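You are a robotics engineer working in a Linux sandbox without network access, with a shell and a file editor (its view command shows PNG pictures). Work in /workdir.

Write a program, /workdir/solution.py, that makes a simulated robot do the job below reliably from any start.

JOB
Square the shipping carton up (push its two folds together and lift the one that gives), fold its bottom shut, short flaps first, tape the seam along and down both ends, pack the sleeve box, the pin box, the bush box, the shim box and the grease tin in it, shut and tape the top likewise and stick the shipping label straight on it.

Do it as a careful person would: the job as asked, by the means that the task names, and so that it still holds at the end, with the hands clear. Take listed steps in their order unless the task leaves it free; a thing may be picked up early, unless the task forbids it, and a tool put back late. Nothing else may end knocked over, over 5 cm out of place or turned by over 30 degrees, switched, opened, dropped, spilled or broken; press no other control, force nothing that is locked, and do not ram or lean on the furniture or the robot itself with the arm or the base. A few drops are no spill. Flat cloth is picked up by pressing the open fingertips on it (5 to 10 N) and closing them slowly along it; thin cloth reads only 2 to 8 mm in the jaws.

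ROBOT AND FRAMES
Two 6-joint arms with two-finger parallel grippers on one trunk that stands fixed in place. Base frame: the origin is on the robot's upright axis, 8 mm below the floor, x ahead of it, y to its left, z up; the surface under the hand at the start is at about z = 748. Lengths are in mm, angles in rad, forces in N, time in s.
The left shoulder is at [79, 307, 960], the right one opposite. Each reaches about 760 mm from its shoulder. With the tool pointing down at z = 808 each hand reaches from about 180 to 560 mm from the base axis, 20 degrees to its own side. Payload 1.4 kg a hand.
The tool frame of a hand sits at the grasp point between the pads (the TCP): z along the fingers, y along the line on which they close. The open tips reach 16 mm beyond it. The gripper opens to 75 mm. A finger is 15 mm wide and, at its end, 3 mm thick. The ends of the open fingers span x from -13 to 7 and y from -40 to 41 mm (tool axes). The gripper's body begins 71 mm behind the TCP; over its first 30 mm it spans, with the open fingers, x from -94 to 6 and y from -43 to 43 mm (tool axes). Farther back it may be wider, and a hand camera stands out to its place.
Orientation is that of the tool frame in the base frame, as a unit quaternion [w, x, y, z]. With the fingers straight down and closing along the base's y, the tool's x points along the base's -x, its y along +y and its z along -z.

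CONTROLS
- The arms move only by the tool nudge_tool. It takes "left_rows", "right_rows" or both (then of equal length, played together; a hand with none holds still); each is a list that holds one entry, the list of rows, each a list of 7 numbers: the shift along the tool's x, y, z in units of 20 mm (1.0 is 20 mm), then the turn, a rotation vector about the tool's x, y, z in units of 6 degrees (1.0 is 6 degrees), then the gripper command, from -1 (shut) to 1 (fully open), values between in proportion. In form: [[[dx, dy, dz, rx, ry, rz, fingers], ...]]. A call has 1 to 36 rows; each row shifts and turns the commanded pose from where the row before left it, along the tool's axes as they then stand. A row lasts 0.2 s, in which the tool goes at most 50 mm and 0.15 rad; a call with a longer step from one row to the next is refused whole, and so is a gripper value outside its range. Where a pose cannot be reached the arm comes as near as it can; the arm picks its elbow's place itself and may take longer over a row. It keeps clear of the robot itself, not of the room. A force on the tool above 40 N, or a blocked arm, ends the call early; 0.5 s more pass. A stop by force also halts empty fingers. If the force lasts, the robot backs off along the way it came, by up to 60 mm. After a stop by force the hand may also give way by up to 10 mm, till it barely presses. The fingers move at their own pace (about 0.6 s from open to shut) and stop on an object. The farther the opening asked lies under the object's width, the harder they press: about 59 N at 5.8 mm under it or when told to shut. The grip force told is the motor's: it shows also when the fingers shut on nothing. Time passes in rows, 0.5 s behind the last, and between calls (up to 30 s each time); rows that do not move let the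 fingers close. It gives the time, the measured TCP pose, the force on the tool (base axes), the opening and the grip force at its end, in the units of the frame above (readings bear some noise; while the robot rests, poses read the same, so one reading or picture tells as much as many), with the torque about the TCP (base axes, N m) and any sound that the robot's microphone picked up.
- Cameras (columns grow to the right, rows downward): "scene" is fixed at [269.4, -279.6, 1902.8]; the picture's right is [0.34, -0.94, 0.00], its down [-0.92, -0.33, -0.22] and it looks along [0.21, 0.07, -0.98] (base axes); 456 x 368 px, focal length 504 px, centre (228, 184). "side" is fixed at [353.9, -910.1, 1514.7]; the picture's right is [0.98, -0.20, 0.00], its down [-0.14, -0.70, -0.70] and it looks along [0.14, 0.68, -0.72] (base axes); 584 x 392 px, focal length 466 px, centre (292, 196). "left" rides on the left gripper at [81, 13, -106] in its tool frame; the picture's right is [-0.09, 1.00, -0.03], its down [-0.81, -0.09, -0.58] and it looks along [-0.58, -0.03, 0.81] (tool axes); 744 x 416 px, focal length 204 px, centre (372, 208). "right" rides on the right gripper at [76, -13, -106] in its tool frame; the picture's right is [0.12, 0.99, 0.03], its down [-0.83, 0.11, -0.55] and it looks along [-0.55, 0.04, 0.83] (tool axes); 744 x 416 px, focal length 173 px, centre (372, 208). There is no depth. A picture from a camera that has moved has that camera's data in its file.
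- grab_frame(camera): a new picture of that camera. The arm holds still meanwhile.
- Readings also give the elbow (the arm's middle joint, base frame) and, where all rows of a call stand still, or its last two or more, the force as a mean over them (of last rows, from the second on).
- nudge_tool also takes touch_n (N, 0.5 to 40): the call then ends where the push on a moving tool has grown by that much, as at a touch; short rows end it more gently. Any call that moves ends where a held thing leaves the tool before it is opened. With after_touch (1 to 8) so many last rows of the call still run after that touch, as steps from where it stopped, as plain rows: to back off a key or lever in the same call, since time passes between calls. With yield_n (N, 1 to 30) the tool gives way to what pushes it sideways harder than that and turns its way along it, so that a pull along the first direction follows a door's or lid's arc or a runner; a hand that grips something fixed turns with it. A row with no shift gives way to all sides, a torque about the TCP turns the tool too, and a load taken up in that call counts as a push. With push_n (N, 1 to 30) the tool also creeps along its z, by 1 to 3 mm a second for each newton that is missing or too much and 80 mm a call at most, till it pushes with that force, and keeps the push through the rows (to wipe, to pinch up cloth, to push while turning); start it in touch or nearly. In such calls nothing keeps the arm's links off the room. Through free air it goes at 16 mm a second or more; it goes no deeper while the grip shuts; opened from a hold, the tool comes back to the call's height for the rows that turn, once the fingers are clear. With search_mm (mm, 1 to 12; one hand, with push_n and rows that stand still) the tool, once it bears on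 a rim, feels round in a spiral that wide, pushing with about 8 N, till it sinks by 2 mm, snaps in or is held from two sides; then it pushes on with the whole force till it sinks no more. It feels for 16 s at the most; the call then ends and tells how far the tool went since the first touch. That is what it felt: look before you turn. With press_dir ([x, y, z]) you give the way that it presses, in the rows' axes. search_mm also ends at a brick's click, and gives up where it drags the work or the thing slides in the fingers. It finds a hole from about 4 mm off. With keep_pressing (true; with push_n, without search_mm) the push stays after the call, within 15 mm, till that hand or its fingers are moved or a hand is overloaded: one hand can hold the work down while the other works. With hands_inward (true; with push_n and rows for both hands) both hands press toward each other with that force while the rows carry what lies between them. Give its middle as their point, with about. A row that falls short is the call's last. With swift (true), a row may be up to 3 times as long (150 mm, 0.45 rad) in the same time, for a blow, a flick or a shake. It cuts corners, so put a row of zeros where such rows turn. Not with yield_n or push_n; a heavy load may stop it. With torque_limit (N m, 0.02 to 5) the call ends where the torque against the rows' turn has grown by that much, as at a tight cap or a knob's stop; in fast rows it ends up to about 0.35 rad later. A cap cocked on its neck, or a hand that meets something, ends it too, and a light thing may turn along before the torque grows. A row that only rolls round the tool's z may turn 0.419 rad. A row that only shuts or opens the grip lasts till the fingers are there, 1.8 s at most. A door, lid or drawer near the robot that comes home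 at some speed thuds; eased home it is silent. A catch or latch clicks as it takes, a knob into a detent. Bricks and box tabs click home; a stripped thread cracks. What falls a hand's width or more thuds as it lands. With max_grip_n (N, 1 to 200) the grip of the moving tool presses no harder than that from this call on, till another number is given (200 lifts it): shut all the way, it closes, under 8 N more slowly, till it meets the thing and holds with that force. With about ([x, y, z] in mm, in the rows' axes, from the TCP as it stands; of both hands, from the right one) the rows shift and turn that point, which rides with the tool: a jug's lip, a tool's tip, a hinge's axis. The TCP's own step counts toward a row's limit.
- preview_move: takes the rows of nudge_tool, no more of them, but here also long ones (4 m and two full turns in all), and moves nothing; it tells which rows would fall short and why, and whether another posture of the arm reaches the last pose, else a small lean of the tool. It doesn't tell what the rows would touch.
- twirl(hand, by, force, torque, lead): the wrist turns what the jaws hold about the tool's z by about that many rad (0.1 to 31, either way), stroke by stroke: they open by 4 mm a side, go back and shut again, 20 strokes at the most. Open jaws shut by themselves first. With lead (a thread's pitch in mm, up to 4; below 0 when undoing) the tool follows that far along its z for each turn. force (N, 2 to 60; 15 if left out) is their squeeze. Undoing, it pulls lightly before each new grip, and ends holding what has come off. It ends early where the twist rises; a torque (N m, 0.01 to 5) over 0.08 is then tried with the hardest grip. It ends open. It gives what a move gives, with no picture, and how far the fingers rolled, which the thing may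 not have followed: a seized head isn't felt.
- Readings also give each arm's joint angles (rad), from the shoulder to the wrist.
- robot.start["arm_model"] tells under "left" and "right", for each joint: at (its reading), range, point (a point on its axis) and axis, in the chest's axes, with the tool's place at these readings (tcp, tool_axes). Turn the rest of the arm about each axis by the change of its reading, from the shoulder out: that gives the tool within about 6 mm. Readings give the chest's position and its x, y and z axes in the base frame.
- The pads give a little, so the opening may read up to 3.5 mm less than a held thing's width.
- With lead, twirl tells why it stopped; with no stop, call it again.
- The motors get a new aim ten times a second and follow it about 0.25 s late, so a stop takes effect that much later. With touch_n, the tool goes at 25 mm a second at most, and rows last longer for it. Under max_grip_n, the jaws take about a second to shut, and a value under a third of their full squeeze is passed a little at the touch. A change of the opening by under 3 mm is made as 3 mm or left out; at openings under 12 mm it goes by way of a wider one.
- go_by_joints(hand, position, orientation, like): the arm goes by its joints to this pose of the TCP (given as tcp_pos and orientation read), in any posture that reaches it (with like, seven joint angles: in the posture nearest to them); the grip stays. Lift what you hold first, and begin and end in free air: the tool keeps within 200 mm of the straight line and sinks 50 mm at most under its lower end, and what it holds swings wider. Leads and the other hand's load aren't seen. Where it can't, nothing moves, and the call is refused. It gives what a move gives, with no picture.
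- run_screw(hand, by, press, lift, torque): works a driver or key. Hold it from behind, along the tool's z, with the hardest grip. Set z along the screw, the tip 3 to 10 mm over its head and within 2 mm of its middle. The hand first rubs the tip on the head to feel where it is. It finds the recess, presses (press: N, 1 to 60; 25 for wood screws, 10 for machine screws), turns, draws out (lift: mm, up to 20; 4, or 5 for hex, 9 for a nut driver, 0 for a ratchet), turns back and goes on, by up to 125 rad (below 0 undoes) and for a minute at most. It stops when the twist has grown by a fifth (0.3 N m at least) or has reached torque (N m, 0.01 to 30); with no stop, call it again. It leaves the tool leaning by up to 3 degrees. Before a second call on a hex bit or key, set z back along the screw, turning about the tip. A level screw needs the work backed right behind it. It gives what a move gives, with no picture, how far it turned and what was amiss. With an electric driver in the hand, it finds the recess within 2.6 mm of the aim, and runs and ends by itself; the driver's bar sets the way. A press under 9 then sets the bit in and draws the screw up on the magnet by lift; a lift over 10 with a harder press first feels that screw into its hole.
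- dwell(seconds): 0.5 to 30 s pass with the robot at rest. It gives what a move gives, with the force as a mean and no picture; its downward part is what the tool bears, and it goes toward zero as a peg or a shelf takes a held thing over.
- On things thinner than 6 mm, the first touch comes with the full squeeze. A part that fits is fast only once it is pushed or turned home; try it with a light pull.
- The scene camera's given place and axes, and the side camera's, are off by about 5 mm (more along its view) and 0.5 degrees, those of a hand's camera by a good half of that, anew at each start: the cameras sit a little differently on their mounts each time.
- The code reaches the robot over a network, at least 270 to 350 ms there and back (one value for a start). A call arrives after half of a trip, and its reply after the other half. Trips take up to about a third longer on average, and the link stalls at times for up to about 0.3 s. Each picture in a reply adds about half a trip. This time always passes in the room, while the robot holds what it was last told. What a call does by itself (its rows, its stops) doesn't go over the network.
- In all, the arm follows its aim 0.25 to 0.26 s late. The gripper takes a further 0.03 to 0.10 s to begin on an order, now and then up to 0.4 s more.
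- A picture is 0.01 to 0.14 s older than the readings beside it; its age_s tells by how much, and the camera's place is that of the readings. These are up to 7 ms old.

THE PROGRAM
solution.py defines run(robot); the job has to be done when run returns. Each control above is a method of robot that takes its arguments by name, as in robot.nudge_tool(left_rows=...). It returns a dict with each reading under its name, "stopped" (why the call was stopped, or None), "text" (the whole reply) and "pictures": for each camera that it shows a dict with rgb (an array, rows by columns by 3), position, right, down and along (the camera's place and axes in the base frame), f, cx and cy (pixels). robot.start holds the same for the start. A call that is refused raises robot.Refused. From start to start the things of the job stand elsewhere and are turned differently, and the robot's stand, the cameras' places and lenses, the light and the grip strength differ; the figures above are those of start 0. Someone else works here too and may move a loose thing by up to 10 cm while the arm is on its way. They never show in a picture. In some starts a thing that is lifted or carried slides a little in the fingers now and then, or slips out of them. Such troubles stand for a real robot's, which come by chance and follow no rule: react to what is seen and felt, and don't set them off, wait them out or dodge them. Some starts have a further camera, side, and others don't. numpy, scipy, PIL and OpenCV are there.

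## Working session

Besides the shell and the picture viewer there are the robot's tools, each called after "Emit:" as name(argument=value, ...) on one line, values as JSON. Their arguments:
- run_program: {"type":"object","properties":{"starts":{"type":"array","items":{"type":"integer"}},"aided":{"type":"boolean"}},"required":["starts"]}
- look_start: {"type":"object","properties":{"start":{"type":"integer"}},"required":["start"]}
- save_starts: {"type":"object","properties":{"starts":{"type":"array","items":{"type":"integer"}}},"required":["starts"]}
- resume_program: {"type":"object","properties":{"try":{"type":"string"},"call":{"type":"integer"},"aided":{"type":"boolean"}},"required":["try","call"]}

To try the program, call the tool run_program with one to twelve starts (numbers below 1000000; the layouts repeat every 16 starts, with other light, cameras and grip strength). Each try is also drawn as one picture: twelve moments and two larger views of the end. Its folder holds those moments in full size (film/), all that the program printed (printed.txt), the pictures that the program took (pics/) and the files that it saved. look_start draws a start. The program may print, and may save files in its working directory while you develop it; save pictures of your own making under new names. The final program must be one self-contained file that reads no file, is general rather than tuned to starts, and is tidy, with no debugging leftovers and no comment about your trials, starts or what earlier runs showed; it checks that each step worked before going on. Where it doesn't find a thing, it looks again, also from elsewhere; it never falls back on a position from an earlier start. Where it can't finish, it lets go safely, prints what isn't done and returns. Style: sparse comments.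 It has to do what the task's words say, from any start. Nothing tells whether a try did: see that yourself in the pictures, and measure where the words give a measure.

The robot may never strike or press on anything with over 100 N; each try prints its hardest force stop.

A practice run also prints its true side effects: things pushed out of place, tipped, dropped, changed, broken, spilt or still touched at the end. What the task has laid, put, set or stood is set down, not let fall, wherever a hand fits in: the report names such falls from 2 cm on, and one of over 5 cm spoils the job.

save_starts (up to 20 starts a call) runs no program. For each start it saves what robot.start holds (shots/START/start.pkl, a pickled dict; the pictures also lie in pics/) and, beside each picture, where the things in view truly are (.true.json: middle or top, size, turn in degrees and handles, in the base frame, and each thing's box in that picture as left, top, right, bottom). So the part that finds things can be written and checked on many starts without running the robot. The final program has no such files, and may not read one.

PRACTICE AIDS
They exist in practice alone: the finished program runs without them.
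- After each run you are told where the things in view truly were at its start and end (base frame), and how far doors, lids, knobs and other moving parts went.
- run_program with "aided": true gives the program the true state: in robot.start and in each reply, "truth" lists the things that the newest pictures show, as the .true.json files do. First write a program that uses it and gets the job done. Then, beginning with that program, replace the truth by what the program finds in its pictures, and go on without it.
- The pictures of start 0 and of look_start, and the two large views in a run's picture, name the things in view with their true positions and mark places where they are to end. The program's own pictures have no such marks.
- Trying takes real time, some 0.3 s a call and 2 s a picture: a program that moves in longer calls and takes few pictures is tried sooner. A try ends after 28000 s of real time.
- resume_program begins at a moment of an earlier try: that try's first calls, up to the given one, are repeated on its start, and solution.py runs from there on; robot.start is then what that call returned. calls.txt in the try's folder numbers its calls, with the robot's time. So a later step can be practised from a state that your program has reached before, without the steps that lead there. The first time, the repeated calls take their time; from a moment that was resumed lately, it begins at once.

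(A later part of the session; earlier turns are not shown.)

```bash
cd /workdir && cat src/job.py
```

```text
def gun_hold(tilt, roll):
    return HANDLE, hand(EX, tilt, 0, roll)


def roller_at(point, pull, lean, hold):
    """The tool's pose for the gun's roller at this point, with the handle leant (degrees) the way of the pull."""
    down = -math.cos(lean * DEG) * EZ - math.sin(lean * DEG) * pull
    R = frame(np.cross(EZ, pull), down)
    return point + R @ (hold[0] - ROLLER), R @ hold[1], 0


WORK = gun_hold(20, 180)


class Packer(Observer):
    def look(self, arm, target, heading, tilt, distance, leeway=1.0):
        room = Room(self.obstacles())

        def pose(heading, tilt, roll, distance):
            R = hand(level(heading), tilt, 0, roll)
            return target - distance * R[:, 2], R, arm.opening

        middle, spread = vec(heading, tilt, 0, distance), vec(30 * leeway, 20 * leeway, 90, 0.25 * distance)
        style = self.choose(lambda *style: [(room, {arm.side: pose(*style)})], middle - spread, middle + spread, "look")
        self.travel(arm, *pose(*style))
        arm.idle = True
        return self.view(arm.side)

    def watch(self, **doubts):
        views = [self.look(self.right, self.carton.p, 45, 45, 210), self.look(self.left, self.carton.p, -50, 50, 210),
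                 self.view("scene")]
        if self.carton.track(self.rig, views, **doubts) < 0.15:
            raise Failure("the carton is not where it should be")

    def drag(self, goal, heading):
        """Slides the flat carton under the open fingertips."""
        carton, right = self.carton, self.right
        room = Room(self.obstacles())
        yaw = wrap(heading - math.atan2(carton.R[1, 1], carton.R[0, 1]))
        ends = (carton.p, 0), (vec(*goal[:2], carton.p[2]), yaw)

        def poses(heading, tilt):
            return [tip_at(p + 6.3 * EZ, turn(yaw * EZ) @ hand(level(heading), tilt), 75, TIP + 5 * EX) for p, yaw in ends]

        first, last = poses(*self.choose(lambda *style: [(room, {"right": pose}) for pose in poses(*style)],
                                         (-40, 0), (70, 40), "slide the carton"))
        self.travel(right, *shifted(first, 30 * EZ))
        self.go(right, first, at(push=-13 * EZ), speed=40)
        self.go(right, last, speed=60, spin=0.2, rest=1)
        self.go(right, at(push=NO_PUSH), shifted(last, 40 * EZ))
        carton.p, carton.R = ends[1][0], turn(yaw * EZ) @ carton.R
        self.watch(shift=15, opening=0)

    def square(self):
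        carton, left, right = self.carton, self.left, self.right
        c, u, v = carton.origin(), carton.R[:, 0], carton.R[:, 1]
        others = self.obstacles(carton)
        rooms = {a: Room(others + list(c + panels(a * DEG) @ carton.R.T)) for a in (2, 60, 90, 135)}

        def pin(along, tilt, lean):
            return tip_at(c + along * u - 124.5 * v + CARD * EZ, hand(v, tilt, lean, 90))

        def scoop(angle, across, lean, heading, roll):
            R = turn(heading * DEG * EZ) @ hand(v, 0, lean, roll)
            radial, radius = math.cos(angle * DEG) * u + math.sin(angle * DEG) * EZ, max(130, 146 - angle / 2)
            point = c + 110 * u + across * v + CARD * EZ + radius * radial - 6 * np.cross(radial, v)
            return tip_at(point, R, 75, TIP - 40.5 * EY)

        def plan(*style):
            yield rooms[2], {"left": pin(*style[:3]), "right": shifted(scoop(1, *style[3:]), 16 * u)}
            for angle in (135, 90, 60):
                yield rooms[angle], {"left": pin(*style[:3]), "right": scoop(angle, *style[3:])}

        style = self.choose(plan, (-20, 30, -25, -36, 34, -30, -20), (30, 40, 15, -20, 50, 20, 20), "square the carton")
        pose = pin(*style[:3])
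        self.travel(left, *shifted(pose, 25 * EZ - 10 * v))
        self.go(left, shifted(pose, 3 * EZ - 10 * v), speed=40)
        self.settle(left, within=1)
        self.go(left, shifted(pose, 3 * EZ + 6 * v), speed=20, rest=1)
        self.go(left, shifted(pose, 6 * v), at(push=3 * v - 12 * EZ), speed=20, rest=1)
        pose = scoop(1, *style[3:])
        self.travel(right, *shifted(pose, 16 * u + 30 * EZ))
        self.go(right, shifted(pose, 16 * u), speed=30)
        self.settle(right, within=1)
        self.go(right, shifted(pose, 14 * u - 3 * EZ), shifted(pose, -7 * u - 3 * EZ), speed=20, rest=1)
        self.go(right, *[scoop(a, *style[3:]) for a in (8, 16, 24)], speed=30)
        self.go(right, *[scoop(a, *style[3:]) for a in range(33, 144, 10)], speed=70, rest=2)
        note(ang("w"))
        self.go(right, *[scoop(a, *style[3:]) for a in range(133, 90, -10)], speed=70)
        note(ang("w"))
        self.go(right, shifted(scoop(90, *style[3:]), 45 * u), speed=25)
        note(ang("w"))
        self.go(left, at(push=NO_PUSH), at(left.aim[0] + 20 * EZ - 25 * v))
        carton.opening = 83 * DEG
        carton.p += c - carton.origin()
        self.watch(opening=0.15)
        note(ang("w"))

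    def tip_up(self, arm, goal, yaw):
        """Stands the lying carton on its far end: lifts its upper flap, carries it pinched and eases it over."""
        carton = self.carton
        u, v = carton.seam, carton.ahead
        own = carton.bodies() - carton.p
        flap = int(np.argmax(own.mean(1) @ (EZ - v)))
        far, near, half = (own @ v).max(), (own @ v).min(), own[..., 2].max()
        heel, tip = far * v - half * EZ, (near + 22) * v + (half - CARD / 2) * EZ
        first, last = carton.p + heel, vec(*goal[:2], self.rig.table) - turn(yaw * EZ) @ (half * v)
        others, stages = self.obstacles(carton), {}
        for angle in (0, 8, 16, 25, 32, 37, 42, 47, 52, 55, 65, 74, 82, 90):
            t = np.clip((angle - 32) / 20, 0, 1)
            R = turn(t * yaw * EZ) @ turn(-angle * DEG * u)
            p = first + t * (last - first) - R @ heel + 25 * (25 < angle < 55) * EZ
            stages[angle] = p, R, Room(others + list(p + np.delete(own, flap, axis=0) @ R.T))

        def pose(angle, style, opening, back=0):
            p, R, _ = stages[angle]
            along, heading = style
            askew = turn((angle - np.clip(angle, 25, 65)) * DEG * u)
            return tip_at(p + R @ (tip + along * u - back * v), R @ askew @ hand(v, 90, heading, -90 * SIGN[arm.side]), opening)

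        def plan(*style):
            for angle, opening, back in ((0, 40, 35), (90, 40, 30), (65, 0, 0), (52, 0, 0), (32, 0, 0), (25, 0, 0), (0, 40, 0)):
                yield stages[angle][2], {arm.side: pose(angle, style, opening, back)}

        style = self.choose(plan, (-25, -40), (25, 40), "stand the carton up")
        self.travel(arm, *pose(0, style, 40, 35))
        self.go(arm, pose(0, style, 40), speed=50)
        self.settle(arm)
        self.go(arm, *[pose(a, style, 16) for a in (0, 8, 16, 25)], speed=50, rest=1)
        self.grip(arm, 0)
        note(ang("w"), arm.p - arm.aim[0], arm.gap)
        self.go(arm, at(push=1.7 * EZ), *[pose(a, style, 0) for a in (32, 37, 42, 47, 52)], speed=70, spin=0.3, rest=1)
        self.settle(arm, within=4)
        note(ang("w"), arm.p - arm.aim[0], arm.gap)
        self.go(arm, (*pose(55, style, 0), NO_PUSH), pose(65, style, 0), pose(74, style, 0),
                *[pose(a, style, 16) for a in (82, 90)], speed=45, spin=0.3, rest=1)
        note(ang("w"), arm.p - arm.aim[0], arm.gap)
        self.go(arm, at(opening=40), at(), pose(90, style, 40, 35), speed=60)
        arm.idle = True
        carton.p, carton.R = stages[90][0], stages[90][1] @ carton.R
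        self.watch(shift=15, opening=0.1, flaps=0.1)
        note(ang("w", "kbf", "ftf"))

    def shift(self, goal, heading, squeeze=6):
        """Slides the standing carton."""
        carton = self.carton
        yaw = wrap(heading * DEG - math.atan2(carton.ahead[1], carton.ahead[0]))
        way = vec(*goal, carton.p[2]) - carton.p
        self.clasp([(carton.p + t * way, turn(t * yaw * EZ), 0) for t in np.linspace(0, 1, 5)], squeeze,
                   (76, 0, -10), (84, 0, 25))

    def lay_over(self):
        """Rolls the standing carton onto its far side."""
        carton = self.carton
        held, stages = carton.p - 20 * carton.ahead, []
        for angle in range(0, 91, 15):
            R = turn(-angle * DEG * carton.seam)
            p = held + 0.6 * angle * carton.ahead
            p[2] = self.rig.table - ((carton.bodies() - held) @ R.T)[..., 2].min() + 8 * (0 < angle < 60)
            stages.append((p, R, 0.9 * (0 < angle < 90)))
        self.clasp(stages, 7, (78, 0, 0), (88, 90, 0))

    def clasp(self, stages, squeeze, low, high):
        """Moves the carton between the left pads and the right fingertips through (held point, turn, lift) stages."""
        carton = self.carton
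        u, v, held = carton.seam, carton.ahead, stages[0][0]
        others = self.obstacles(carton)
        rooms = [Room(others + list(p + (carton.bodies() - held) @ R.T)) for p, R, _ in stages]
        yaws = [math.atan2(R @ u @ v, R @ u @ u) for _, R, _ in stages]

        def hands(k, style, off=0, force=squeeze):
            p, R, lift = stages[k]
            pitch, spin, up, tilt, lean, roll, follow = style
            pads = R @ turn(spin * DEG * u) @ hand(u, pitch)
            prop = turn((yaws[-1] / 2 + follow * (yaws[k] - yaws[-1] / 2)) * EZ) @ hand(v, tilt, lean, -roll)
            return {"left": (*tip_at(p + up * EZ - (116 + off) * R @ u, pads, 50), lift * EZ + force * R @ u),
                    "right": (*tip_at(p + up * EZ + (117 + off) * R @ u, prop), lift * EZ - force * R @ u)}

        def plan(*style):
            for k in range(len(stages) - 1, -1, -2):
                yield rooms[k], hands(k, style)
            for k in (0, -1):
                yield rooms[k], hands(k, style, 25, 0)

        style = self.choose(plan, (*low, 0, 25, 0, 0), (*high, 70, 70, 110, 1), "move the carton")
        for side, arm in self.arms.items():
            self.travel(arm, *hands(0, style, 25)[side][:3])
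        self.move(**hands(0, style, 8, 0), speed=50)
        self.settle(*self.arms.values())
        self.both([hands(0, style, 0, force) for force in range(squeeze + 1)], speed=20)
        for k in range(1, len(stages)):
            self.both([hands(k, style)], speed=50, spin=0.3, rest=1)
            note(ang("w"), self.left.p - self.left.aim[0], self.right.p - self.right.aim[0])
        self.both([hands(-1, style, 0, force) for force in range(squeeze, -1, -1)] + [hands(-1, style, 25, 0)], speed=40)
        self.left.idle = self.right.idle = True
        p, R, _ = stages[-1]
        carton.p, carton.R = p + R @ (carton.p - held), R @ carton.R
        self.watch(shift=15)

    def bend(self, poses, first, last, force):
        """Follows the flaps from their first angles (one for each hand), pushing as hard as they turn out to need."""
        arms = [self.arms[side] for side in first]
        floor = vec(*first.values())
        angles, forces, asked = floor, np.full(len(arms), force), floor.min()
        for _ in range(18):
            steps = np.linspace(asked, min(last, angles.min() + 12 + asked / 6), 5)[1:]
            asked = steps[-1]
            self.move(**{side: [poses(side, max(a, first[side]), 0, f * min(1, max(a, first[side]) / 12)) for a in steps]
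                         for side, f in zip(first, forces)}, speed=40, rest=1)
            lag = vec(*[(arm.aim[0] - arm.p) @ unit(arm.push) for arm in arms])
            angles, forces = np.maximum(asked, floor) - lag, np.clip(forces + 0.09 * lag, 0.4 * force, 2 * force)
            note(round(asked), angles, forces, ang("lbf", "rbf", "fbf", "kbf") if not self.carton.upper else ang("ltf", "rtf", "ftf", "ktf"))
            if angles.min() > last - 4:
                break

    def crease(self, toward, goal, force, slope, low, high, aid=None):
        """Folds two opposite flaps at once, so that the pushes on the carton cancel. The right hand's faces this way."""
        carton = self.carton
        ahead = carton.ahead
        numbers = [carton.hinge(s * toward)[0] for s in SIGN.values()]
        rest = np.delete(carton.bodies(), [3 * k + 1 + carton.upper for k in numbers + [1, 3]], axis=0)
        rooms = Room(self.obstacles()), Room(self.obstacles(carton) + list(rest))

        def pose(style, side, angle, off=0, force=0):
            s = SIGN[side]
            tilt, lean, roll = np.reshape(style, (2, 3))[int(s > 0)]
            point = carton.on_flap(s * toward, angle, 57, off + 3 + 19 * math.tan(max(0, slope - angle) * DEG))
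            point -= s * carton.seam * 15 * math.tan(lean * DEG) * np.clip((50 - angle) / 30, 0, 1) * abs(toward @ ahead)
            point -= 50 * carton.seam * bool(aid and s < 0)
            inward = -s * toward * math.cos(max(slope, angle) * DEG) - EZ * math.sin(max(slope, angle) * DEG)
            return *tip_at(point, hand(ahead, tilt, s * lean, -s * roll)), force * inward

        def plan(*style):
            for room, angle, off in ((rooms[1], goal, 0), (rooms[0], 0, 20), (rooms[1], 0.6 * goal, 0), (rooms[1], 30, 0)):
                yield room, {side: pose(style, side, angle, off) for side in SIGN}

        def touch(*sides):
            for side in sides:
                self.travel(self.arms[side], *poses(side, 0, 20)[:3])
            self.move(**{side: poses(side, 0, 8) for side in sides}, speed=40)
            self.settle(*[self.arms[side] for side in sides])
            self.move(**{side: poses(side, 0) for side in sides}, speed=20)

        poses = functools.partial(pose, self.choose(plan, low, high, "fold the flaps"))
        if aid:
            away = self.hold_down(numbers[0], aid, poses("left", aid))
            touch("left")
            self.bend(poses, {"left": 0}, aid, force)
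            carton.flaps[carton.upper, numbers[0]] = aid * DEG
            self.go(self.right, at(push=NO_PUSH), *away, speed=70)
            note("away", ang("ltf", "rtf", "ftf", "ktf"))
            touch("right")
        else:
            touch("left", "right")
        self.bend(poses, {"left": aid or 0, "right": 0}, goal, force)
        self.robot.dwell(seconds=4)
        back = np.linspace(goal, 0.6 * goal - 15, 6)
        self.move(**{side: [poses(side, a, 0, force * max(0, 1 - k / 3)) for k, a in enumerate(back)]
                     + [poses(side, back[-1], 25)] for side in SIGN}, speed=50)
        carton.flaps[carton.upper, numbers] = 0.59 * goal * DEG
        self.left.idle = self.right.idle = True

    def hold_down(self, number, angle, helper):
        """Lays the right fingers along both short flaps, clear of a long flap at this angle; gives the way out."""
        carton, right = self.carton, self.right
        ajar, others = self.obstacles(), self.obstacles(carton)
        carton.flaps[carton.upper, 1::2] = 88 * DEG
        flaps = carton.flaps.copy()
        flaps[carton.upper] = np.roll([angle, 150, -7, 150], number) * DEG
        room = Room(others + list(carton.bodies(flaps=flaps)))

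        def pose(up, along, across, tilt, heading):
            R = turn(-tilt * DEG * carton.seam) @ turn(heading * DEG * EZ) @ hand(carton.seam, -40)
            return tip_at(carton.p + along * carton.seam + across * carton.ahead + (44 + up) * EZ, R)

        def plan(*style):
            for up in (-10, 30, 70):
                yield room, {"right": pose(up, *style)}
            yield Room(others), {"right": pose(0, *style), "left": helper}

        style = self.choose(plan, (-62, -35, -15, -20), (-52, 10, 25, 20), "hold the short flaps down", -0.2)
        self.travel(right, *pose(70, *style), blocks=ajar)
        self.settle(right, within=2.5)
        self.go(right, (*pose(0, *style), -5 * EZ), speed=40, rest=1)
        note("bar", right.p - right.aim[0], ang("ltf", "rtf", "ftf", "ktf"))
        return [pose(70, *style)]

    def take(self, arm, thing, hold, opening):
        self.travel(arm, *thing.held(hold, opening, 50))
        self.go(arm, thing.held(hold, opening, 24), speed=60, rest=1)
        self.settle(arm, within=2)
        self.go(arm, thing.held(hold, opening), speed=50, rest=1)
        note("down", arm.p - arm.aim[0], arm.force)
        self.settle(arm, within=2)
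        self.grip(arm, 0, max_grip_n=thing.grip)
        p, R = arm.aim
        arm.load, arm.burden = thing, (thing.weight, (thing.bodies().mean((0, 1)) - p) @ R)
        arm.carried = placed(thing.balls, -hold[0] @ hold[1], hold[1].T)
        self.go(arm, at(p + 25 * EZ), speed=50, rest=1)
        note("took", arm.gap, arm.p - arm.aim[0])

    def put(self, arm, goal, hold, opening):
        self.go(arm, goal.held(hold, 0, 10), speed=60, rest=1)
        self.settle(arm, within=2)
        self.go(arm, goal.held(hold, 0, -2), speed=20)
        arm.load.p, arm.load.R = goal.p, goal.R
        arm.unload()
        self.go(arm, at(), rest=1)
        note("put", arm.p - arm.aim[0], arm.force)
        self.grip(arm, opening, max_grip_n=200)
        self.go(arm, goal.held(hold, opening, 40), speed=60)

    def carry(self, item, wish):
        """Moves the item to a free spot on the table for which the wish, a plan with one heading, is comfortable."""
        room = Room(self.obstacles(item))
        others = Room(self.obstacles(item, self.bench))

        def spot(x, y, yaw):
            return item.moved(vec(x, y, item.p[2]), turn(yaw * DEG * EZ))

        def plan(tilt, heading, x, y, yaw, then):
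            hold, goal = item.hold(tilt, heading), spot(x, y, yaw)
            yield (self.bench.inland(goal.bodies()[0]).min() - 5) / 20
            yield (others.distance(placed(item.balls, goal.p, goal.R)) - 5) / 15
            for place in (item, goal):
                for up in (0, 50):
                    yield room, {arm.side: place.held(hold, item.wide, up)}
            yield from wish(goal, then)

        for arm in (self.left, self.right):
            self.withdraw(self.partner(arm))
            try:
                style = self.choose(plan, (-20, -180, 220, -150, -180, -180), (48, 180, 560, 520, 180, 180),
                                    f"move the {item.name}", 0.2)
                break
            except NoRoom:
                if arm is self.right:
                    raise
        hold, goal = item.hold(*style[:2]), spot(*style[2:5])
        self.take(arm, item, hold, item.wide)
        self.travel(arm, *goal.held(hold, 0, 45))
        self.put(arm, goal, hold, item.wide)

    def stow(self, item, along, height):
        """Sets the item on the carton's middle line."""
        carton, right = self.carton, self.right
        room = Room(self.obstacles(item))
        goal = item.moved(vec(*carton.p[:2], self.rig.table + height) + along * carton.seam, frame(EZ, carton.seam))

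        def way_in(tilt, flip, sway, opening):
            hold = item.hold(tilt, 180 * (flip > 0))
            return [shifted(goal.held(hold, opening, up), sway * min(1, up / 50) * carton.seam)
                    for up in (190 - height, 100, 70, 40, 0)]

        def entry(*style):
            yield (LENGTH / 2 - abs(along + style[2]) - item.size[0] / 2 - 3) / 8
            for pose in way_in(*style, item.size[1] + 8):
                yield room, {"right": pose}

        def pick(place, heading):
            for up in (0, 50):
                yield room, {"right": place.held(item.hold(tilt, heading), item.wide, up)}

        self.withdraw(self.left)
        tilt, flip, sway = self.choose(entry, (-20, -1, -12), (35, 1, 12), f"pack the {item.name}", -0.2)
        for attempt in range(3):
            self.locate(item)
            try:
                heading, = self.choose(lambda heading: pick(item, heading), [-180], [180], f"take the {item.name}", 0.2)
                break
            except NoRoom:
                self.carry(item, pick)
                self.withdraw(self.left)
        self.take(right, item, item.hold(tilt, heading), item.wide)
        path = way_in(tilt, flip, sway, 0)
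        self.travel(right, *path[0])
        self.settle(right, within=2.5)
        self.go(right, *path[1:4], speed=70)
        note(right.p - right.aim[0])
        self.put(right, goal, item.hold(tilt, 180 * (flip > 0)), item.size[1] + 8)
        self.go(right, *way_in(tilt, flip, sway, item.size[1] + 8)[2::-1], speed=100)
        right.idle = True

    def tape(self):
        """Rolls the gun up the right end, along the seam and down the left end, while the left hand holds the carton."""
        carton, left, right = self.carton, self.left, self.right
        pull, far, top = -carton.seam, carton.ahead, carton.p + 50 * EZ
        ajar = self.obstacles()
        carton.flaps[carton.upper] = 90 * DEG
        room = Room(self.obstacles())
        right.edge = (ROLLER - HANDLE) @ WORK[1], EZ @ WORK[1]
        error = np.zeros(3)

        def roller(along, up, lean, push=NO_PUSH):
            return *roller_at(top + error + along * pull + up * EZ, pull, lean, WORK), push

        def straddle(up, along, heading, tilt, opening=50):
            return tip_at(top + along * pull + up * EZ, hand(turn(heading * DEG * EZ) @ -pull, tilt), opening, TIP + 5 * EX)

        def steady(up, along, across, heading, tilt, roll):
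            R = hand(turn(heading * DEG * EZ) @ -pull, tilt, 0, roll)
            return tip_at(top + along * pull + across * far + up * EZ, R, 0, TIP + 5 * EX)

        def plan(*style):
            for spot in ((128, -60, 55), (128, 0, 55), (95, 14, 45), (190, -60, 25)):
                yield room, {"right": roller(*spot), "left": steady(3, *style[3:])}
            for spot in ((-150, -60, -3), (-45, 14, 10), (-128, 0, -3)):
                yield room, {"right": roller(*spot), "left": straddle(3, *style[:3])}

        def tell(tag):
            r = right.tip - top
            note(tag, vec(r @ pull, r[2], r @ far), ang(), [l for l in self.last["text"].split("\n") if "heard" in l])

        def roll(along, up, lean, push):
            self.go(right, roller(along, up, lean, push), speed=30, spin=0.2, rest=1)
            tell((along, up))
            miss = top + along * pull + up * EZ - right.tip
            if abs(miss @ unit(push)) > 16:
                raise Failure("the roller has left the carton")
            error[:] += 0.6 * (miss - (miss @ unit(push)) * unit(push))

        style = self.choose(plan, (15, -20, 35, -40, 30, -70, 35, -40), (65, 20, 62, 50, 50, 0, 68, 40), "tape the seam")
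        self.travel(left, *straddle(62, *style[:3], 70), blocks=ajar)
        self.settle(left)
        self.go(left, straddle(36, *style[:3], 70), (*straddle(0, *style[:3]), -16 * EZ), speed=25, rest=1)
        self.travel(right, *roller(-150, -60, -3)[:3])
        self.go(right, roller(-132, -60, -3), speed=30)
        self.settle(right)
        self.go(right, roller(-126, -60, -3), at(push=5 * pull), speed=20, rest=2)
        tell("on")
        roll(-126, -10, -3, 5 * pull)
        self.go(right, roller(-126, 0, -3, 4 * pull), roller(-122, 20, 0, 2 * pull), roller(-80, 20, 5), speed=25, rest=1)
        self.settle(right, within=3)
        tell("over")
        self.go(right, roller(-80, 12, 5), at(push=-6 * EZ), speed=20, rest=1)
        tell("top")
        error += (right.tip - top - error - 10 * EZ) * EZ
        roll(-80, 12, 5, -6 * EZ)
        roll(-45, 12, 10, -6 * EZ)
        self.go(left, at(push=NO_PUSH), shifted(straddle(30, *style[:3]), 20 * pull))
        self.travel(left, *shifted(steady(40, *style[3:]), 40 * far))
        for along, lean in ((0, 22), (50, 38), (88, 52)):
            roll(along, 12, lean, -6 * EZ)
        self.go(left, steady(15, *style[3:]), steady(0, *style[3:]), at(push=-22 * EZ), speed=40)
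        for along, force in ((105, 5), (112, 4), (119, 3), (126, 2)):
            self.go(right, roller(along, 12, 55, -force * EZ), speed=20, spin=0.2, rest=1)
            tell(along)
        error *= 0
        self.go(right, roller(134, -12, 55), speed=25, rest=1)
        self.settle(right, within=3)
        tell("off")
        self.go(right, roller(126, -12, 55), speed=25)
        roll(126, -12, 55, -5 * pull)
        roll(126, -40, 55, -5 * pull)
        roll(126, -66, 55, -5 * pull)
        self.go(right, roller(135, -66, 45), roller(170, -60, 20), roller(240, -60, 10), speed=60, spin=0.3, rest=1)
        tell("cut")
        self.go(left, at(push=NO_PUSH), steady(40, *style[3:]))
        right.edge = FINGER_EDGE
```

```bash
cd /workdir && cat src/dbg.py exp/common.py build.py && cat exp/l1.py exp/l2.py && ls exp tools && cat tools/common.py tools/mkdb.py
```

```text
import pickle, os, time, base64, zlib, traceback
np.set_printoptions(precision=1, suppress=True, linewidth=200)
_print = print
_log = open("log.txt", "w")
def print(*args, **kw):
    _print(*args, **kw, file=_log, flush=True)
note = print
class Spy:
    def __init__(s, robot):
        s.r, s.start, s.Refused, s.n, s.truth, s.pics, s.tag = robot, robot.start, robot.Refused, 0, {}, 0, ""
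        s.note(robot.start)
    def note(s, reply):
        s.fresh = {t["name"]: t for t in reply.get("truth", [])}
        s.truth.update(s.fresh)
    def __getattr__(s, name):
        def call(**kw):
            s.n += 1
            reply = getattr(s.r, name)(**kw)
            s.note(reply)
            if reply.get("stopped"): print("STOP", s.n, reply["stopped"][:110])
            if "out of reach" in reply.get("text", "") and name == "nudge_tool": print("SHORT", s.n, reply["text"].split("arm can:")[1].split("\n")[0][:110])
            if name != "grab_frame":
                open("text.txt", "a").write(f"{s.n} " + " | ".join(l for l in reply.get("text", "").split("\n") if not l.startswith(("left_", "right_", "chest"))) + " LAG " + str([np.round(1000 * (a.command - np.delete(reply[k + "_joint angles"], 2))).astype(int).tolist() for k, a in J.arms.items() if k + "_joint angles" in reply]) + "\n")
            if name == "grab_frame":
                os.makedirs("d", exist_ok=True)
                pickle.dump(dict(pictures={kw["camera"]: reply["pictures"][kw["camera"]]}, truth=list(s.fresh.values()), rig=vars(J.rig)), open(f"d/{s.n:04d}_{kw['camera']}{s.tag}.pkl", "wb"))
            return reply
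        return call
def snap(*cams, tag=""):
    S.tag = tag and "_" + tag
    for c in cams: S.grab_frame(camera=c)
    S.tag = ""
def _pack(o, memo):
    if isinstance(o, Spy): return ("__spy__",)
    if type(o).__name__ in globals() and type(o) is globals()[type(o).__name__] and hasattr(o, "__dict__"):
        if id(o) not in memo:
            memo[id(o)] = d = {"__cls__": type(o).__name__}
            d.update({k: _pack(v, memo) for k, v in vars(o).items()})
        return memo[id(o)]
    if isinstance(o, dict): return {k: _pack(v, memo) for k, v in o.items() if k not in ("pictures", "truth")}
    if isinstance(o, (list, tuple)): return type(o)(_pack(v, memo) for v in o)
    return o
def _unpack(o, memo):
    if isinstance(o, tuple) and len(o) == 1 and isinstance(o[0], str) and o[0] == "__spy__": return S
    if isinstance(o, dict) and "__cls__" in o:
        if id(o) not in memo:
            memo[id(o)] = x = object.__new__(globals()[o["__cls__"]])
            vars(x).update({k: _unpack(v, memo) for k, v in o.items() if k != "__cls__"})
        return memo[id(o)]
    if isinstance(o, dict): return {k: _unpack(v, memo) for k, v in o.items()}
    if isinstance(o, (list, tuple)): return type(o)(_unpack(v, memo) for v in o)
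    return o
def mark(name):
    pickle.dump((S.n, S.truth, _pack(J, {})), open(f"mark_{name}.pkl", "wb"))
    print(f"== {name} call {S.n} t {J.last['time_s']:.0f}")
RESUME = None
def run(robot):
    global S, J
    S = Spy(robot)
    names = list(STEPS)
    if RESUME:
        S.n, old, d = pickle.loads(zlib.decompress(base64.b64decode(RESUME[1])))
        S.truth = {**old, **S.truth}
        d["__cls__"] = "Job"
        J = _unpack(d, {})
        names = names[names.index(RESUME[0]) + 1:] if RESUME[0] in names else names
    else:
        J = Job(S)
    try:
        for name in names:
            getattr(J, name)(); mark(name)
    except Exception:
        print(traceback.format_exc()[-900:])
def down(heading, tilt=0.0, roll=0.0, lean=0.0):
    return turn(heading * DEG * EZ) @ turn(lean * DEG * EX) @ turn((180 - tilt) * DEG * EY) @ turn(roll * DEG * EZ)
def brief(arm, tag=""):
    print(tag, arm.side[0], np.round(arm.p), "off", arm.p - arm.aim[0], "F", arm.force)
def ang(*names):
    th = {"".join(w[0] if w != "back" else "k" for w in n.split()[2:]): t for n, t in S.fresh.items() if "shipping carton" in n}
    if "kw" in th: th["w"] = {"now": 180 - th["kw"]["now"]}
    for n in ("lw", "rw"):
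        if n in th: th["w"] = th[n]
    return " ".join(f"{n}={th[n]['now']:.1f}" if n in th else f"{n}=?" for n in names) + " in " + str([int(v) for v in th["i"]["top"]] + [int(th["i"]["yaw"])] if "i" in th else "") + (f" tilt {th['']['tilt']}" if "" in th else "")
def flatframe():
    t = S.truth["shipping carton inside"]
    u = turn(t["yaw"] * DEG * EZ) @ EX; v = np.cross(EZ, u)
    return vec(*t["top"]) + 42 * v - 78.7 * EZ, u, v
def explain(steps, value):
    if value >= 0.8: return ""
    out = []
    for k, step in enumerate(steps):
        if not isinstance(step, tuple): out.append((step, f"{k} value")); continue
        room, poses = step
        whole = []
        for side, arm in J.arms.items():
            if side in poses:
                p, R, opening = poses[side][:3]
                q = J.rig.posture(side, p, R, exact=False)
                own = np.vstack([hand_balls(opening), arm.carried]); ft = np.linalg.norm(np.cross(own[:, :3] - arm.edge[0], arm.edge[1]), axis=1)
                h, links = placed(own, p, R), arm_balls(side, q)
                d = np.where(ft > 14, room.distances(h) / np.clip(0.12 * ft, 1, 15), 9)
                t = f"{k}{side[0]} "
                if len(poses[side]) > 3: out.append((margin(q + arm.strain(q, R, poses[side][3])) / .15, t + "strain"))
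                out += [(margin(q) / .3, t + "J%d" % (1 + np.minimum(q - LIMITS[:, 0] - (0, 0, .455, 0, 0, 0), LIMITS[:, 1] - q).argmin())), (d.min(), t + f"ball{own[d.argmin(), :3].round().astype(int).tolist()}@{h[d.argmin(), :3].round().astype(int).tolist()}"), (room.distance(links[7:-1]) / 20, t + "link"), (self_distance(h, links) / 20, t + "stand")]
            else: h, links = J.balls(arm, arm.wanted)
            whole.append(np.vstack([h, links + LINK_ROOM]))
        out.append((ball_distance(*whole) / 20, f"{k} arms"))
    return " | ".join(f"{v:.2f} {t}" for v, t in sorted(out)[:3])
class Common(Packer):
    def peek(self, arm, target, distance=200, tag=""):
        qs = self.outlooks(arm, target, distance, self.obstacles())
        self.travel(arm, *self.rig.tool(arm.side, qs[cdist([arm.wanted], qs).argmin()])); snap(arm.side, tag=tag)
#!/usr/bin/env python3
"""build.py exp/X.py [RUN[:start] MARK]: dev solution.py; with RUN MARK embeds the state after that step."""
import sys,glob,base64,zlib,pickle,os
lib=[f for f in ('base','vision','motion','plan','things','sight','job') if os.path.exists(f'/workdir/src/{f}.py')]
parts=[open(f'/workdir/src/{f}.py').read().strip('\n') for f in lib]
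if sys.argv[1]!='final': parts+=[open('/workdir/src/dbg.py').read(),open('/workdir/exp/common.py').read(),open(sys.argv[1]).read()]
if len(sys.argv)>2:
    run,*st=sys.argv[2].split(':');d=glob.glob('/workdir/runs/%03d_*%s'%(int(run),'start'+st[0] if st else ''))[0]
    raw=open(f'{d}/mark_{sys.argv[3]}.pkl','rb').read()
    parts.append(f'RESUME = ({sys.argv[3]!r}, {base64.b64encode(zlib.compress(raw))!r})')
    print('resume try',os.path.basename(d),'call',pickle.loads(raw)[0])
open('/workdir/solution.py','w').write('\n\n\n'.join(parts)+'\n')
compile(open('/workdir/solution.py').read(),'solution.py','exec')
class Job(Common):
    def leaflet(self):
        self.withdraw(self.left)
        self.peek(self.right, vec(760, -140, 800), vec(640, -150, 900))
    def peel(self):
        left, right, carton = self.left, self.right, self.carton
        t = S.truth["shipping label"]; c = vec(*t["centre"]); R = turn(t["yaw"] * DEG * EZ); v = R[:, 1]
        self.withdraw(right)
        S.truth.pop("shipping label")
        room = Room(self.obstacles())
        def pinch(c, v, back, opening, tilt, heading, roll):
            R = hand(turn(heading * DEG * EZ) @ v, tilt, 0, 90 * np.sign(roll))
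            return tip_at(c - (42 + back) * v, R, opening)
        goal = carton.p + 52 * EZ - 35 * carton.ahead
        def plan(*style):
            yield room, {"left": pinch(c, v, 30, 30, *style)}
            yield room, {"left": pinch(c, v, 0, 30, *style)}
            yield room, {"left": pinch(goal + 3 * EZ, carton.seam, 0, 0, 60, *style[1:])}
        self.style = style = self.choose(plan, (70, -20, -1), (90, 20, 1.1), "label")
        self.travel(left, *pinch(c, v, 35, 30, *style)); self.settle(left)
        self.peek(right, c - 57 * v, c - 130 * v + 130 * R[:, 0] + 30 * EZ, clear=25)
        self.go(left, pinch(c, v, 0, 30, *style), speed=40, rest=1); self.settle(left); brief(left)
        snap("right", "left")
        self.grip(left, 0); print(left.gap, S.fresh.get("shipping label"))
        for up, back in ((15, 0), (35, 5), (60, 30), (70, 130)):
            self.go(left, pinch(c + up * EZ, v, back, 0, *style), speed=40, rest=1); snap("right"); brief(left, S.fresh.get("shipping label"))
        snap("left")
        self.travel(left, *pinch(goal + 110 * EZ, carton.seam, 0, 0, 70, *style[1:])); self.settle(left)
        snap("left", "scene"); print(S.fresh.get("shipping label"), left.tip)
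        self.peek(right, goal + 40 * EZ, goal - 150 * carton.ahead + 60 * carton.seam + 110 * EZ, clear=25)
STEPS = ["back", "leaflet", "peel"]
class Job(Common):
    def stick(self):
        left, right, carton = self.left, self.right, self.carton
        S.truth.pop("shipping label", 0)
        obstacles = self.obstacles(); room = Room(obstacles)
        v = carton.seam; goal = carton.p + 50 * EZ + 38 * carton.ahead
        def tell(tag):
            t = S.fresh.get("shipping label"); S.truth.pop("shipping label", 0)
            if t: d = vec(*t["centre"]) - goal; note(tag, vec(d @ v, d @ carton.ahead, d[2]), t["yaw"], t["tilt"], t["foot_top_z"], [l for l in self.last["text"].split("\n") if "heard" in l])
        def lay(angle, opening=0, back=0):
            R = hand(turn(self.style[1] * DEG * EZ) @ v, 62, 0, 90)
            return tip_at(goal + (57 - back - 101 * math.cos(angle * DEG)) * v + 101 * math.sin(angle * DEG) * EZ, R, opening)
        def dab(along, up, heading, tilt, roll):
            return tip_at(goal + along * v + up * EZ, hand(level(heading), tilt, 0, roll))
        def plan(*style):
            for along in (45, 0):
                for up in (2, 30): yield room, {"right": dab(along, up, *style), "left": lay(4)}
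        self.withdraw(right)
        style = self.choose(plan, (0, 0, -90), (120, 35, 90), "dab")
        self.travel(left, *lay(50), blocks=obstacles); self.settle(left); tell("hover")
        for a in (40, 30, 20, 10, 4):
            self.go(left, lay(a), speed=40, rest=1); tell(a)
        self.settle(left); tell("down")
        self.travel(right, *dab(45, 30, *style), blocks=obstacles); self.settle(right); snap("right", "left")
        for along in (45, 22, 0):
            self.go(right, dab(along, 12, *style), dab(along, 0, *style), at(push=-8 * EZ), speed=40, rest=3); tell(("dab", along))
            self.go(right, at(push=NO_PUSH), dab(along, 12, *style), speed=40) if along else 0
        snap("right", "left")
        self.go(left, lay(7, 10), rest=3); tell("open"); snap("right", "left")
        self.go(left, lay(7, 10, 40), speed=30, rest=1); tell("out"); snap("right", "left")
        self.go(right, at(push=NO_PUSH), dab(0, 20, *style), speed=40); tell("free")
        self.withdraw(left)
        for along in (-22, -45):
            self.go(right, dab(along, 12, *style), dab(along, 0, *style), at(push=-8 * EZ), speed=40, rest=3); tell(("dab", along))
            self.go(right, at(push=NO_PUSH), dab(along, 12, *style), speed=40)
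        self.go(right, dab(along, 70, *style)); tell("end"); snap("right", "scene")
STEPS = ["peel", "stick"]
exp:
cal.py
common.py
e1.py
e2.py
e3.py
e4.py
e5.py
e6.py
e7.py
e8.py
e9.py
f1.py
f2.py
f3.py
fric.py
g1.py
g2.py
g3.py
g4.py
g5.py
g6.py
hand.py
l1.py
l2.py
lash.py
look1.py
look2.py
p1.py
p2.py
p3.py
s1.py
sq1.py
sq2.py
sq3.py

tools:
common.py
ends.py
fit0.py
fit1.py
fr.py
lathemap.py
layouts.py
mkdb.py
off.py
packmap.py
rollmap.py
t1.py
t2.py
t3.py
t4.py
t5.py
tapemap.py
exec(open('/workdir/src/base.py').read());exec(open('/workdir/src/motion.py').read());exec(open('/workdir/src/vision.py').read());exec(open('/workdir/src/plan.py').read())
import glob,pickle,sys,json,time,os
np.set_printoptions(precision=1,suppress=True,linewidth=200)
exec('T=3.7\n'+'def frame_of'+open('/workdir/tools/fit0.py').read().split('def frame_of')[1].split('if __name__')[0])
note=print
class Bot: pass
def start(i):
    b=Bot();b.last=pickle.load(open(f'/workdir/shots/{i}/start.pkl','rb'));b.joints=lambda s:np.delete(vec(*b.last[s+'_joint angles']),2)
    b.truth=list({t['name']:t for f in glob.glob(f'/workdir/shots/{i}/pics/*.true.json') for t in json.load(open(f))['things']}.values())
    return b
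def overlay(views,bodies,out='/workdir/v/m.png',cols=2,sc=1):
    ims=[]
    for v in views:
        o=cv2.resize(np.clip(v.rgb[:,:,::-1],0,255).astype(np.uint8),None,fx=sc,fy=sc)
        m=outline(v,bodies)
        for x in v.project(between(np.vstack(bodies),m)): cv2.circle(o,tuple(np.round((x+.5)*sc-.5).astype(int)),1,(255,0,0),-1)
        ims.append(o)
    h=max(i.shape[0] for i in ims);w=max(i.shape[1] for i in ims)
    ims=[np.pad(i,((0,h-i.shape[0]),(0,w-i.shape[1]),(0,0))) for i in ims]
    while len(ims)%cols: ims.append(np.zeros_like(ims[0]))
    cv2.imwrite(out,np.vstack([np.hstack(ims[i:i+cols]) for i in range(0,len(ims),cols)]))
import re
for _f in ('things','sight','job'):
    if os.path.exists(f'/workdir/src/{_f}.py'): exec(open(f'/workdir/src/{_f}.py').read())
def rundir(run):
    run=str(run)
    return sorted(glob.glob('/workdir/runs/*'),key=lambda s:int(os.path.basename(s).split('_')[0]))[-1] if run=='last' else glob.glob('/workdir/runs/%03d_*%s'%(int(run.split(':')[0]),'start'+run.split(':')[1] if ':' in run else ''))[0]
def load(run,pat='.'):
    out=[]
    for f in sorted(glob.glob(rundir(run)+'/d/*.pkl')):
        if not re.search(pat,os.path.basename(f)): continue
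        r=pickle.load(open(f,'rb'));rig=object.__new__(Rig);vars(rig).update(r['rig']);rig.tints=dict(getattr(rig,'tints',dict.fromkeys(Rig.PART,(0.01-0.06j,0.2-0.34j,-0.24-0.23j))))
        v=View(rig,*next(iter(r['pictures'].items())));v.truth={t['name']:t for t in r['truth']};v.rig=rig;v.file=os.path.basename(f)[:-4];out.append(v)
    return out
def tile(ims,cols,out='/workdir/v/m.png',gamma=0.7):
    ims=[(255*(np.clip(i[:,:,::-1],0,255)/255)**gamma).astype(np.uint8) for i in ims]
    h=max(i.shape[0] for i in ims);w=max(i.shape[1] for i in ims)
    ims=[np.pad(i,((0,h-i.shape[0]),(0,w-i.shape[1]),(0,0))) for i in ims]
    while len(ims)%cols: ims.append(np.zeros_like(ims[0]))
    cv2.imwrite(out,np.vstack([np.hstack(ims[i:i+cols]) for i in range(0,len(ims),cols)]))
def ortho(v,o,R,x0,x1,y0,y1,sc,grid=20):
    X,Y=np.meshgrid(np.arange(x0,x1,1/sc),np.arange(y1,y0,-1/sc))
    im=v.sample(v.project(o+X[...,None]*R[:,0]+Y[...,None]*R[:,1])).astype(np.uint8)
    for x in range(-400,400,grid):
        for y in range(-400,400,grid): cv2.circle(im,(int((x-x0)*sc),int((y1-y)*sc)),2 if x%100==0 and y%100==0 else 1,(255,255,255) if x%100==0 or y==0 else (0,0,255),-1)
    return im
def unpack(o, memo):
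    if isinstance(o, dict) and "__cls__" in o:
        if id(o) not in memo:
            memo[id(o)] = x = object.__new__(globals().get(o["__cls__"],Bot))
            vars(x).update({k: unpack(v, memo) for k, v in o.items() if k != "__cls__"})
        return memo[id(o)]
    if isinstance(o, dict): return {k: unpack(v, memo) for k, v in o.items()}
    if isinstance(o, (list, tuple)): return type(o)(unpack(v, memo) for v in o)
    return o
def state(run,mark):
    n,truth,d=pickle.load(open(f'{rundir(run)}/mark_{mark}.pkl','rb'));return n,truth,unpack(d,{})

def paint(v):
    im=np.zeros(v.rgb.shape)
    for bit,c in ((ROOM,(0,70,70)),(DARK,(60,0,60)),(TABLE,(0,150,0)),(BROWN,(130,80,30)),(PALE,(255,255,255)),(YELLOW,(255,255,0)),(ORANGE,(255,130,0)),(RED,(255,0,0)),(BLUE,(0,0,255))): im[v.colours&bit>0]=c
    im[v.colours&(ORANGE|RED)==ORANGE|RED]=(255,0,255);im[v.colours&(ORANGE|YELLOW)==ORANGE|YELLOW]=(0,255,255)
    return im
def true_flat(T):
    t = T["shipping carton inside"];u = turn(t["yaw"] * DEG * EZ) @ EX
    return vec(*t["top"]) + 42 * np.cross(EZ, u) - 78.7 * EZ, t["yaw"]
def gauge(J,T):
    """errors of J's things against the truth, after a rigid fit"""
    names={'label':'shipping label','tape gun':'red tape gun'}
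    P=[(t,T[names.get(t.name,t.name)]) for t in J.standing if t is not J.carton and names.get(t.name,t.name) in T]
    a=np.array([complex(*(t.p+97*t.R[:,1]*(t.name=='leaflet'))[:2]) for t,_ in P]+[complex(*J.carton.origin()[:2])]);b=np.array([complex(*u['centre'][:2]) for _,u in P]+[complex(*true_flat(T)[0][:2])])
    w=np.abs(a-b)<40;r=((a-a[w].mean()).conj()*(b-b[w].mean()))[w].sum();r/=abs(r)
    e=(a-a[w].mean())*r+b[w].mean()-b
    return ' '.join(f"{t.name[:3]} {abs(x):.0f}/{0 if 'tin' in t.name else wrap(turn_of(t.R)[2]/DEG+np.angle(r,deg=True)-u['yaw'],360 if 'gun' in t.name else 180):.0f}"+(f"/{t.size[0]-u['size'][0]:.1f}" if hasattr(t,'size') else '') for (t,u),x in zip(P,e))+f' car {abs(e[-1]):.0f}'
exec(open('/workdir/replay.py').read())
note=lambda *a:0
DB={}
for L in range(16):
    vs=[];J=Packer(Fake(L));T0={t['name']:t for t in start(L).truth};z0=T0['sleeve box']['foot_top_z'][0];J.rig.state[-1]=z0
    for i in (L,L+16):
        b=start(i);T={t['name']:t for t in b.truth};c,yaw=true_flat(T);z=T['sleeve box']['foot_top_z'][0]
        for cam in ('scene','side','right','left'):
            rig=Rig(b.last);rig.state[-1]=z;rig.weight[-1,-1]=4
            v=View(rig,'scene' if cam=='side' else cam,b.last['pictures'][cam]);rig.learn_tints([v]);v.colours
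            _,seen=fit([v],flat_carton,[c[0],c[1],yaw*DEG],(.5,.5,.003),CARTON_RIM,(25,20,12,8,5,3) if cam in SIGN else (8,5,3),True)
            if seen<.3 and cam in SIGN: continue
            v.given=(v.p+(z0-z)*EZ,v.R);v.name='scene';v.rig=J.rig;v.p=v.given[0];vs.append(v)
    R=turn(yaw*DEG*EZ);J.carton=Carton(vec(*c[:2],z0)+R@vec(75,0,6.3),R);J.standing.append(J.carton)
    J.survey(vs);e=gauge(J,T0)
    for t in J.items+[J.label]:
        u=T0['shipping label' if t is J.label else t.name];t.p=vec(*u['centre'][:2],z0);t.R=turn(u['yaw']*DEG*EZ)
        if t is not J.label: t.scale=u['size'][0]/t.usual_size[0]
    b=J.bench;f=lambda t:f"({t.p[0]:.0f},{t.p[1]:.0f},{turn_of(t.R)[2]/DEG:.0f})"
    print(L,'bench',f(b),round(400-b.inland(vec(400,-200,0))),'leaf',f(J.leaflet),'gun',f(J.gun),'lab',f(J.label),'|',' '.join(w.split('/')[0] for w in e.split()[1::2]))
    DB[L]=dict(table=z0,carton=(J.carton.p,J.carton.R),things={t.name:(t.p,t.R,t.scale) for t in J.standing if t is not J.carton})
pickle.dump(DB,open('/workdir/v/db.pkl','wb'))
```

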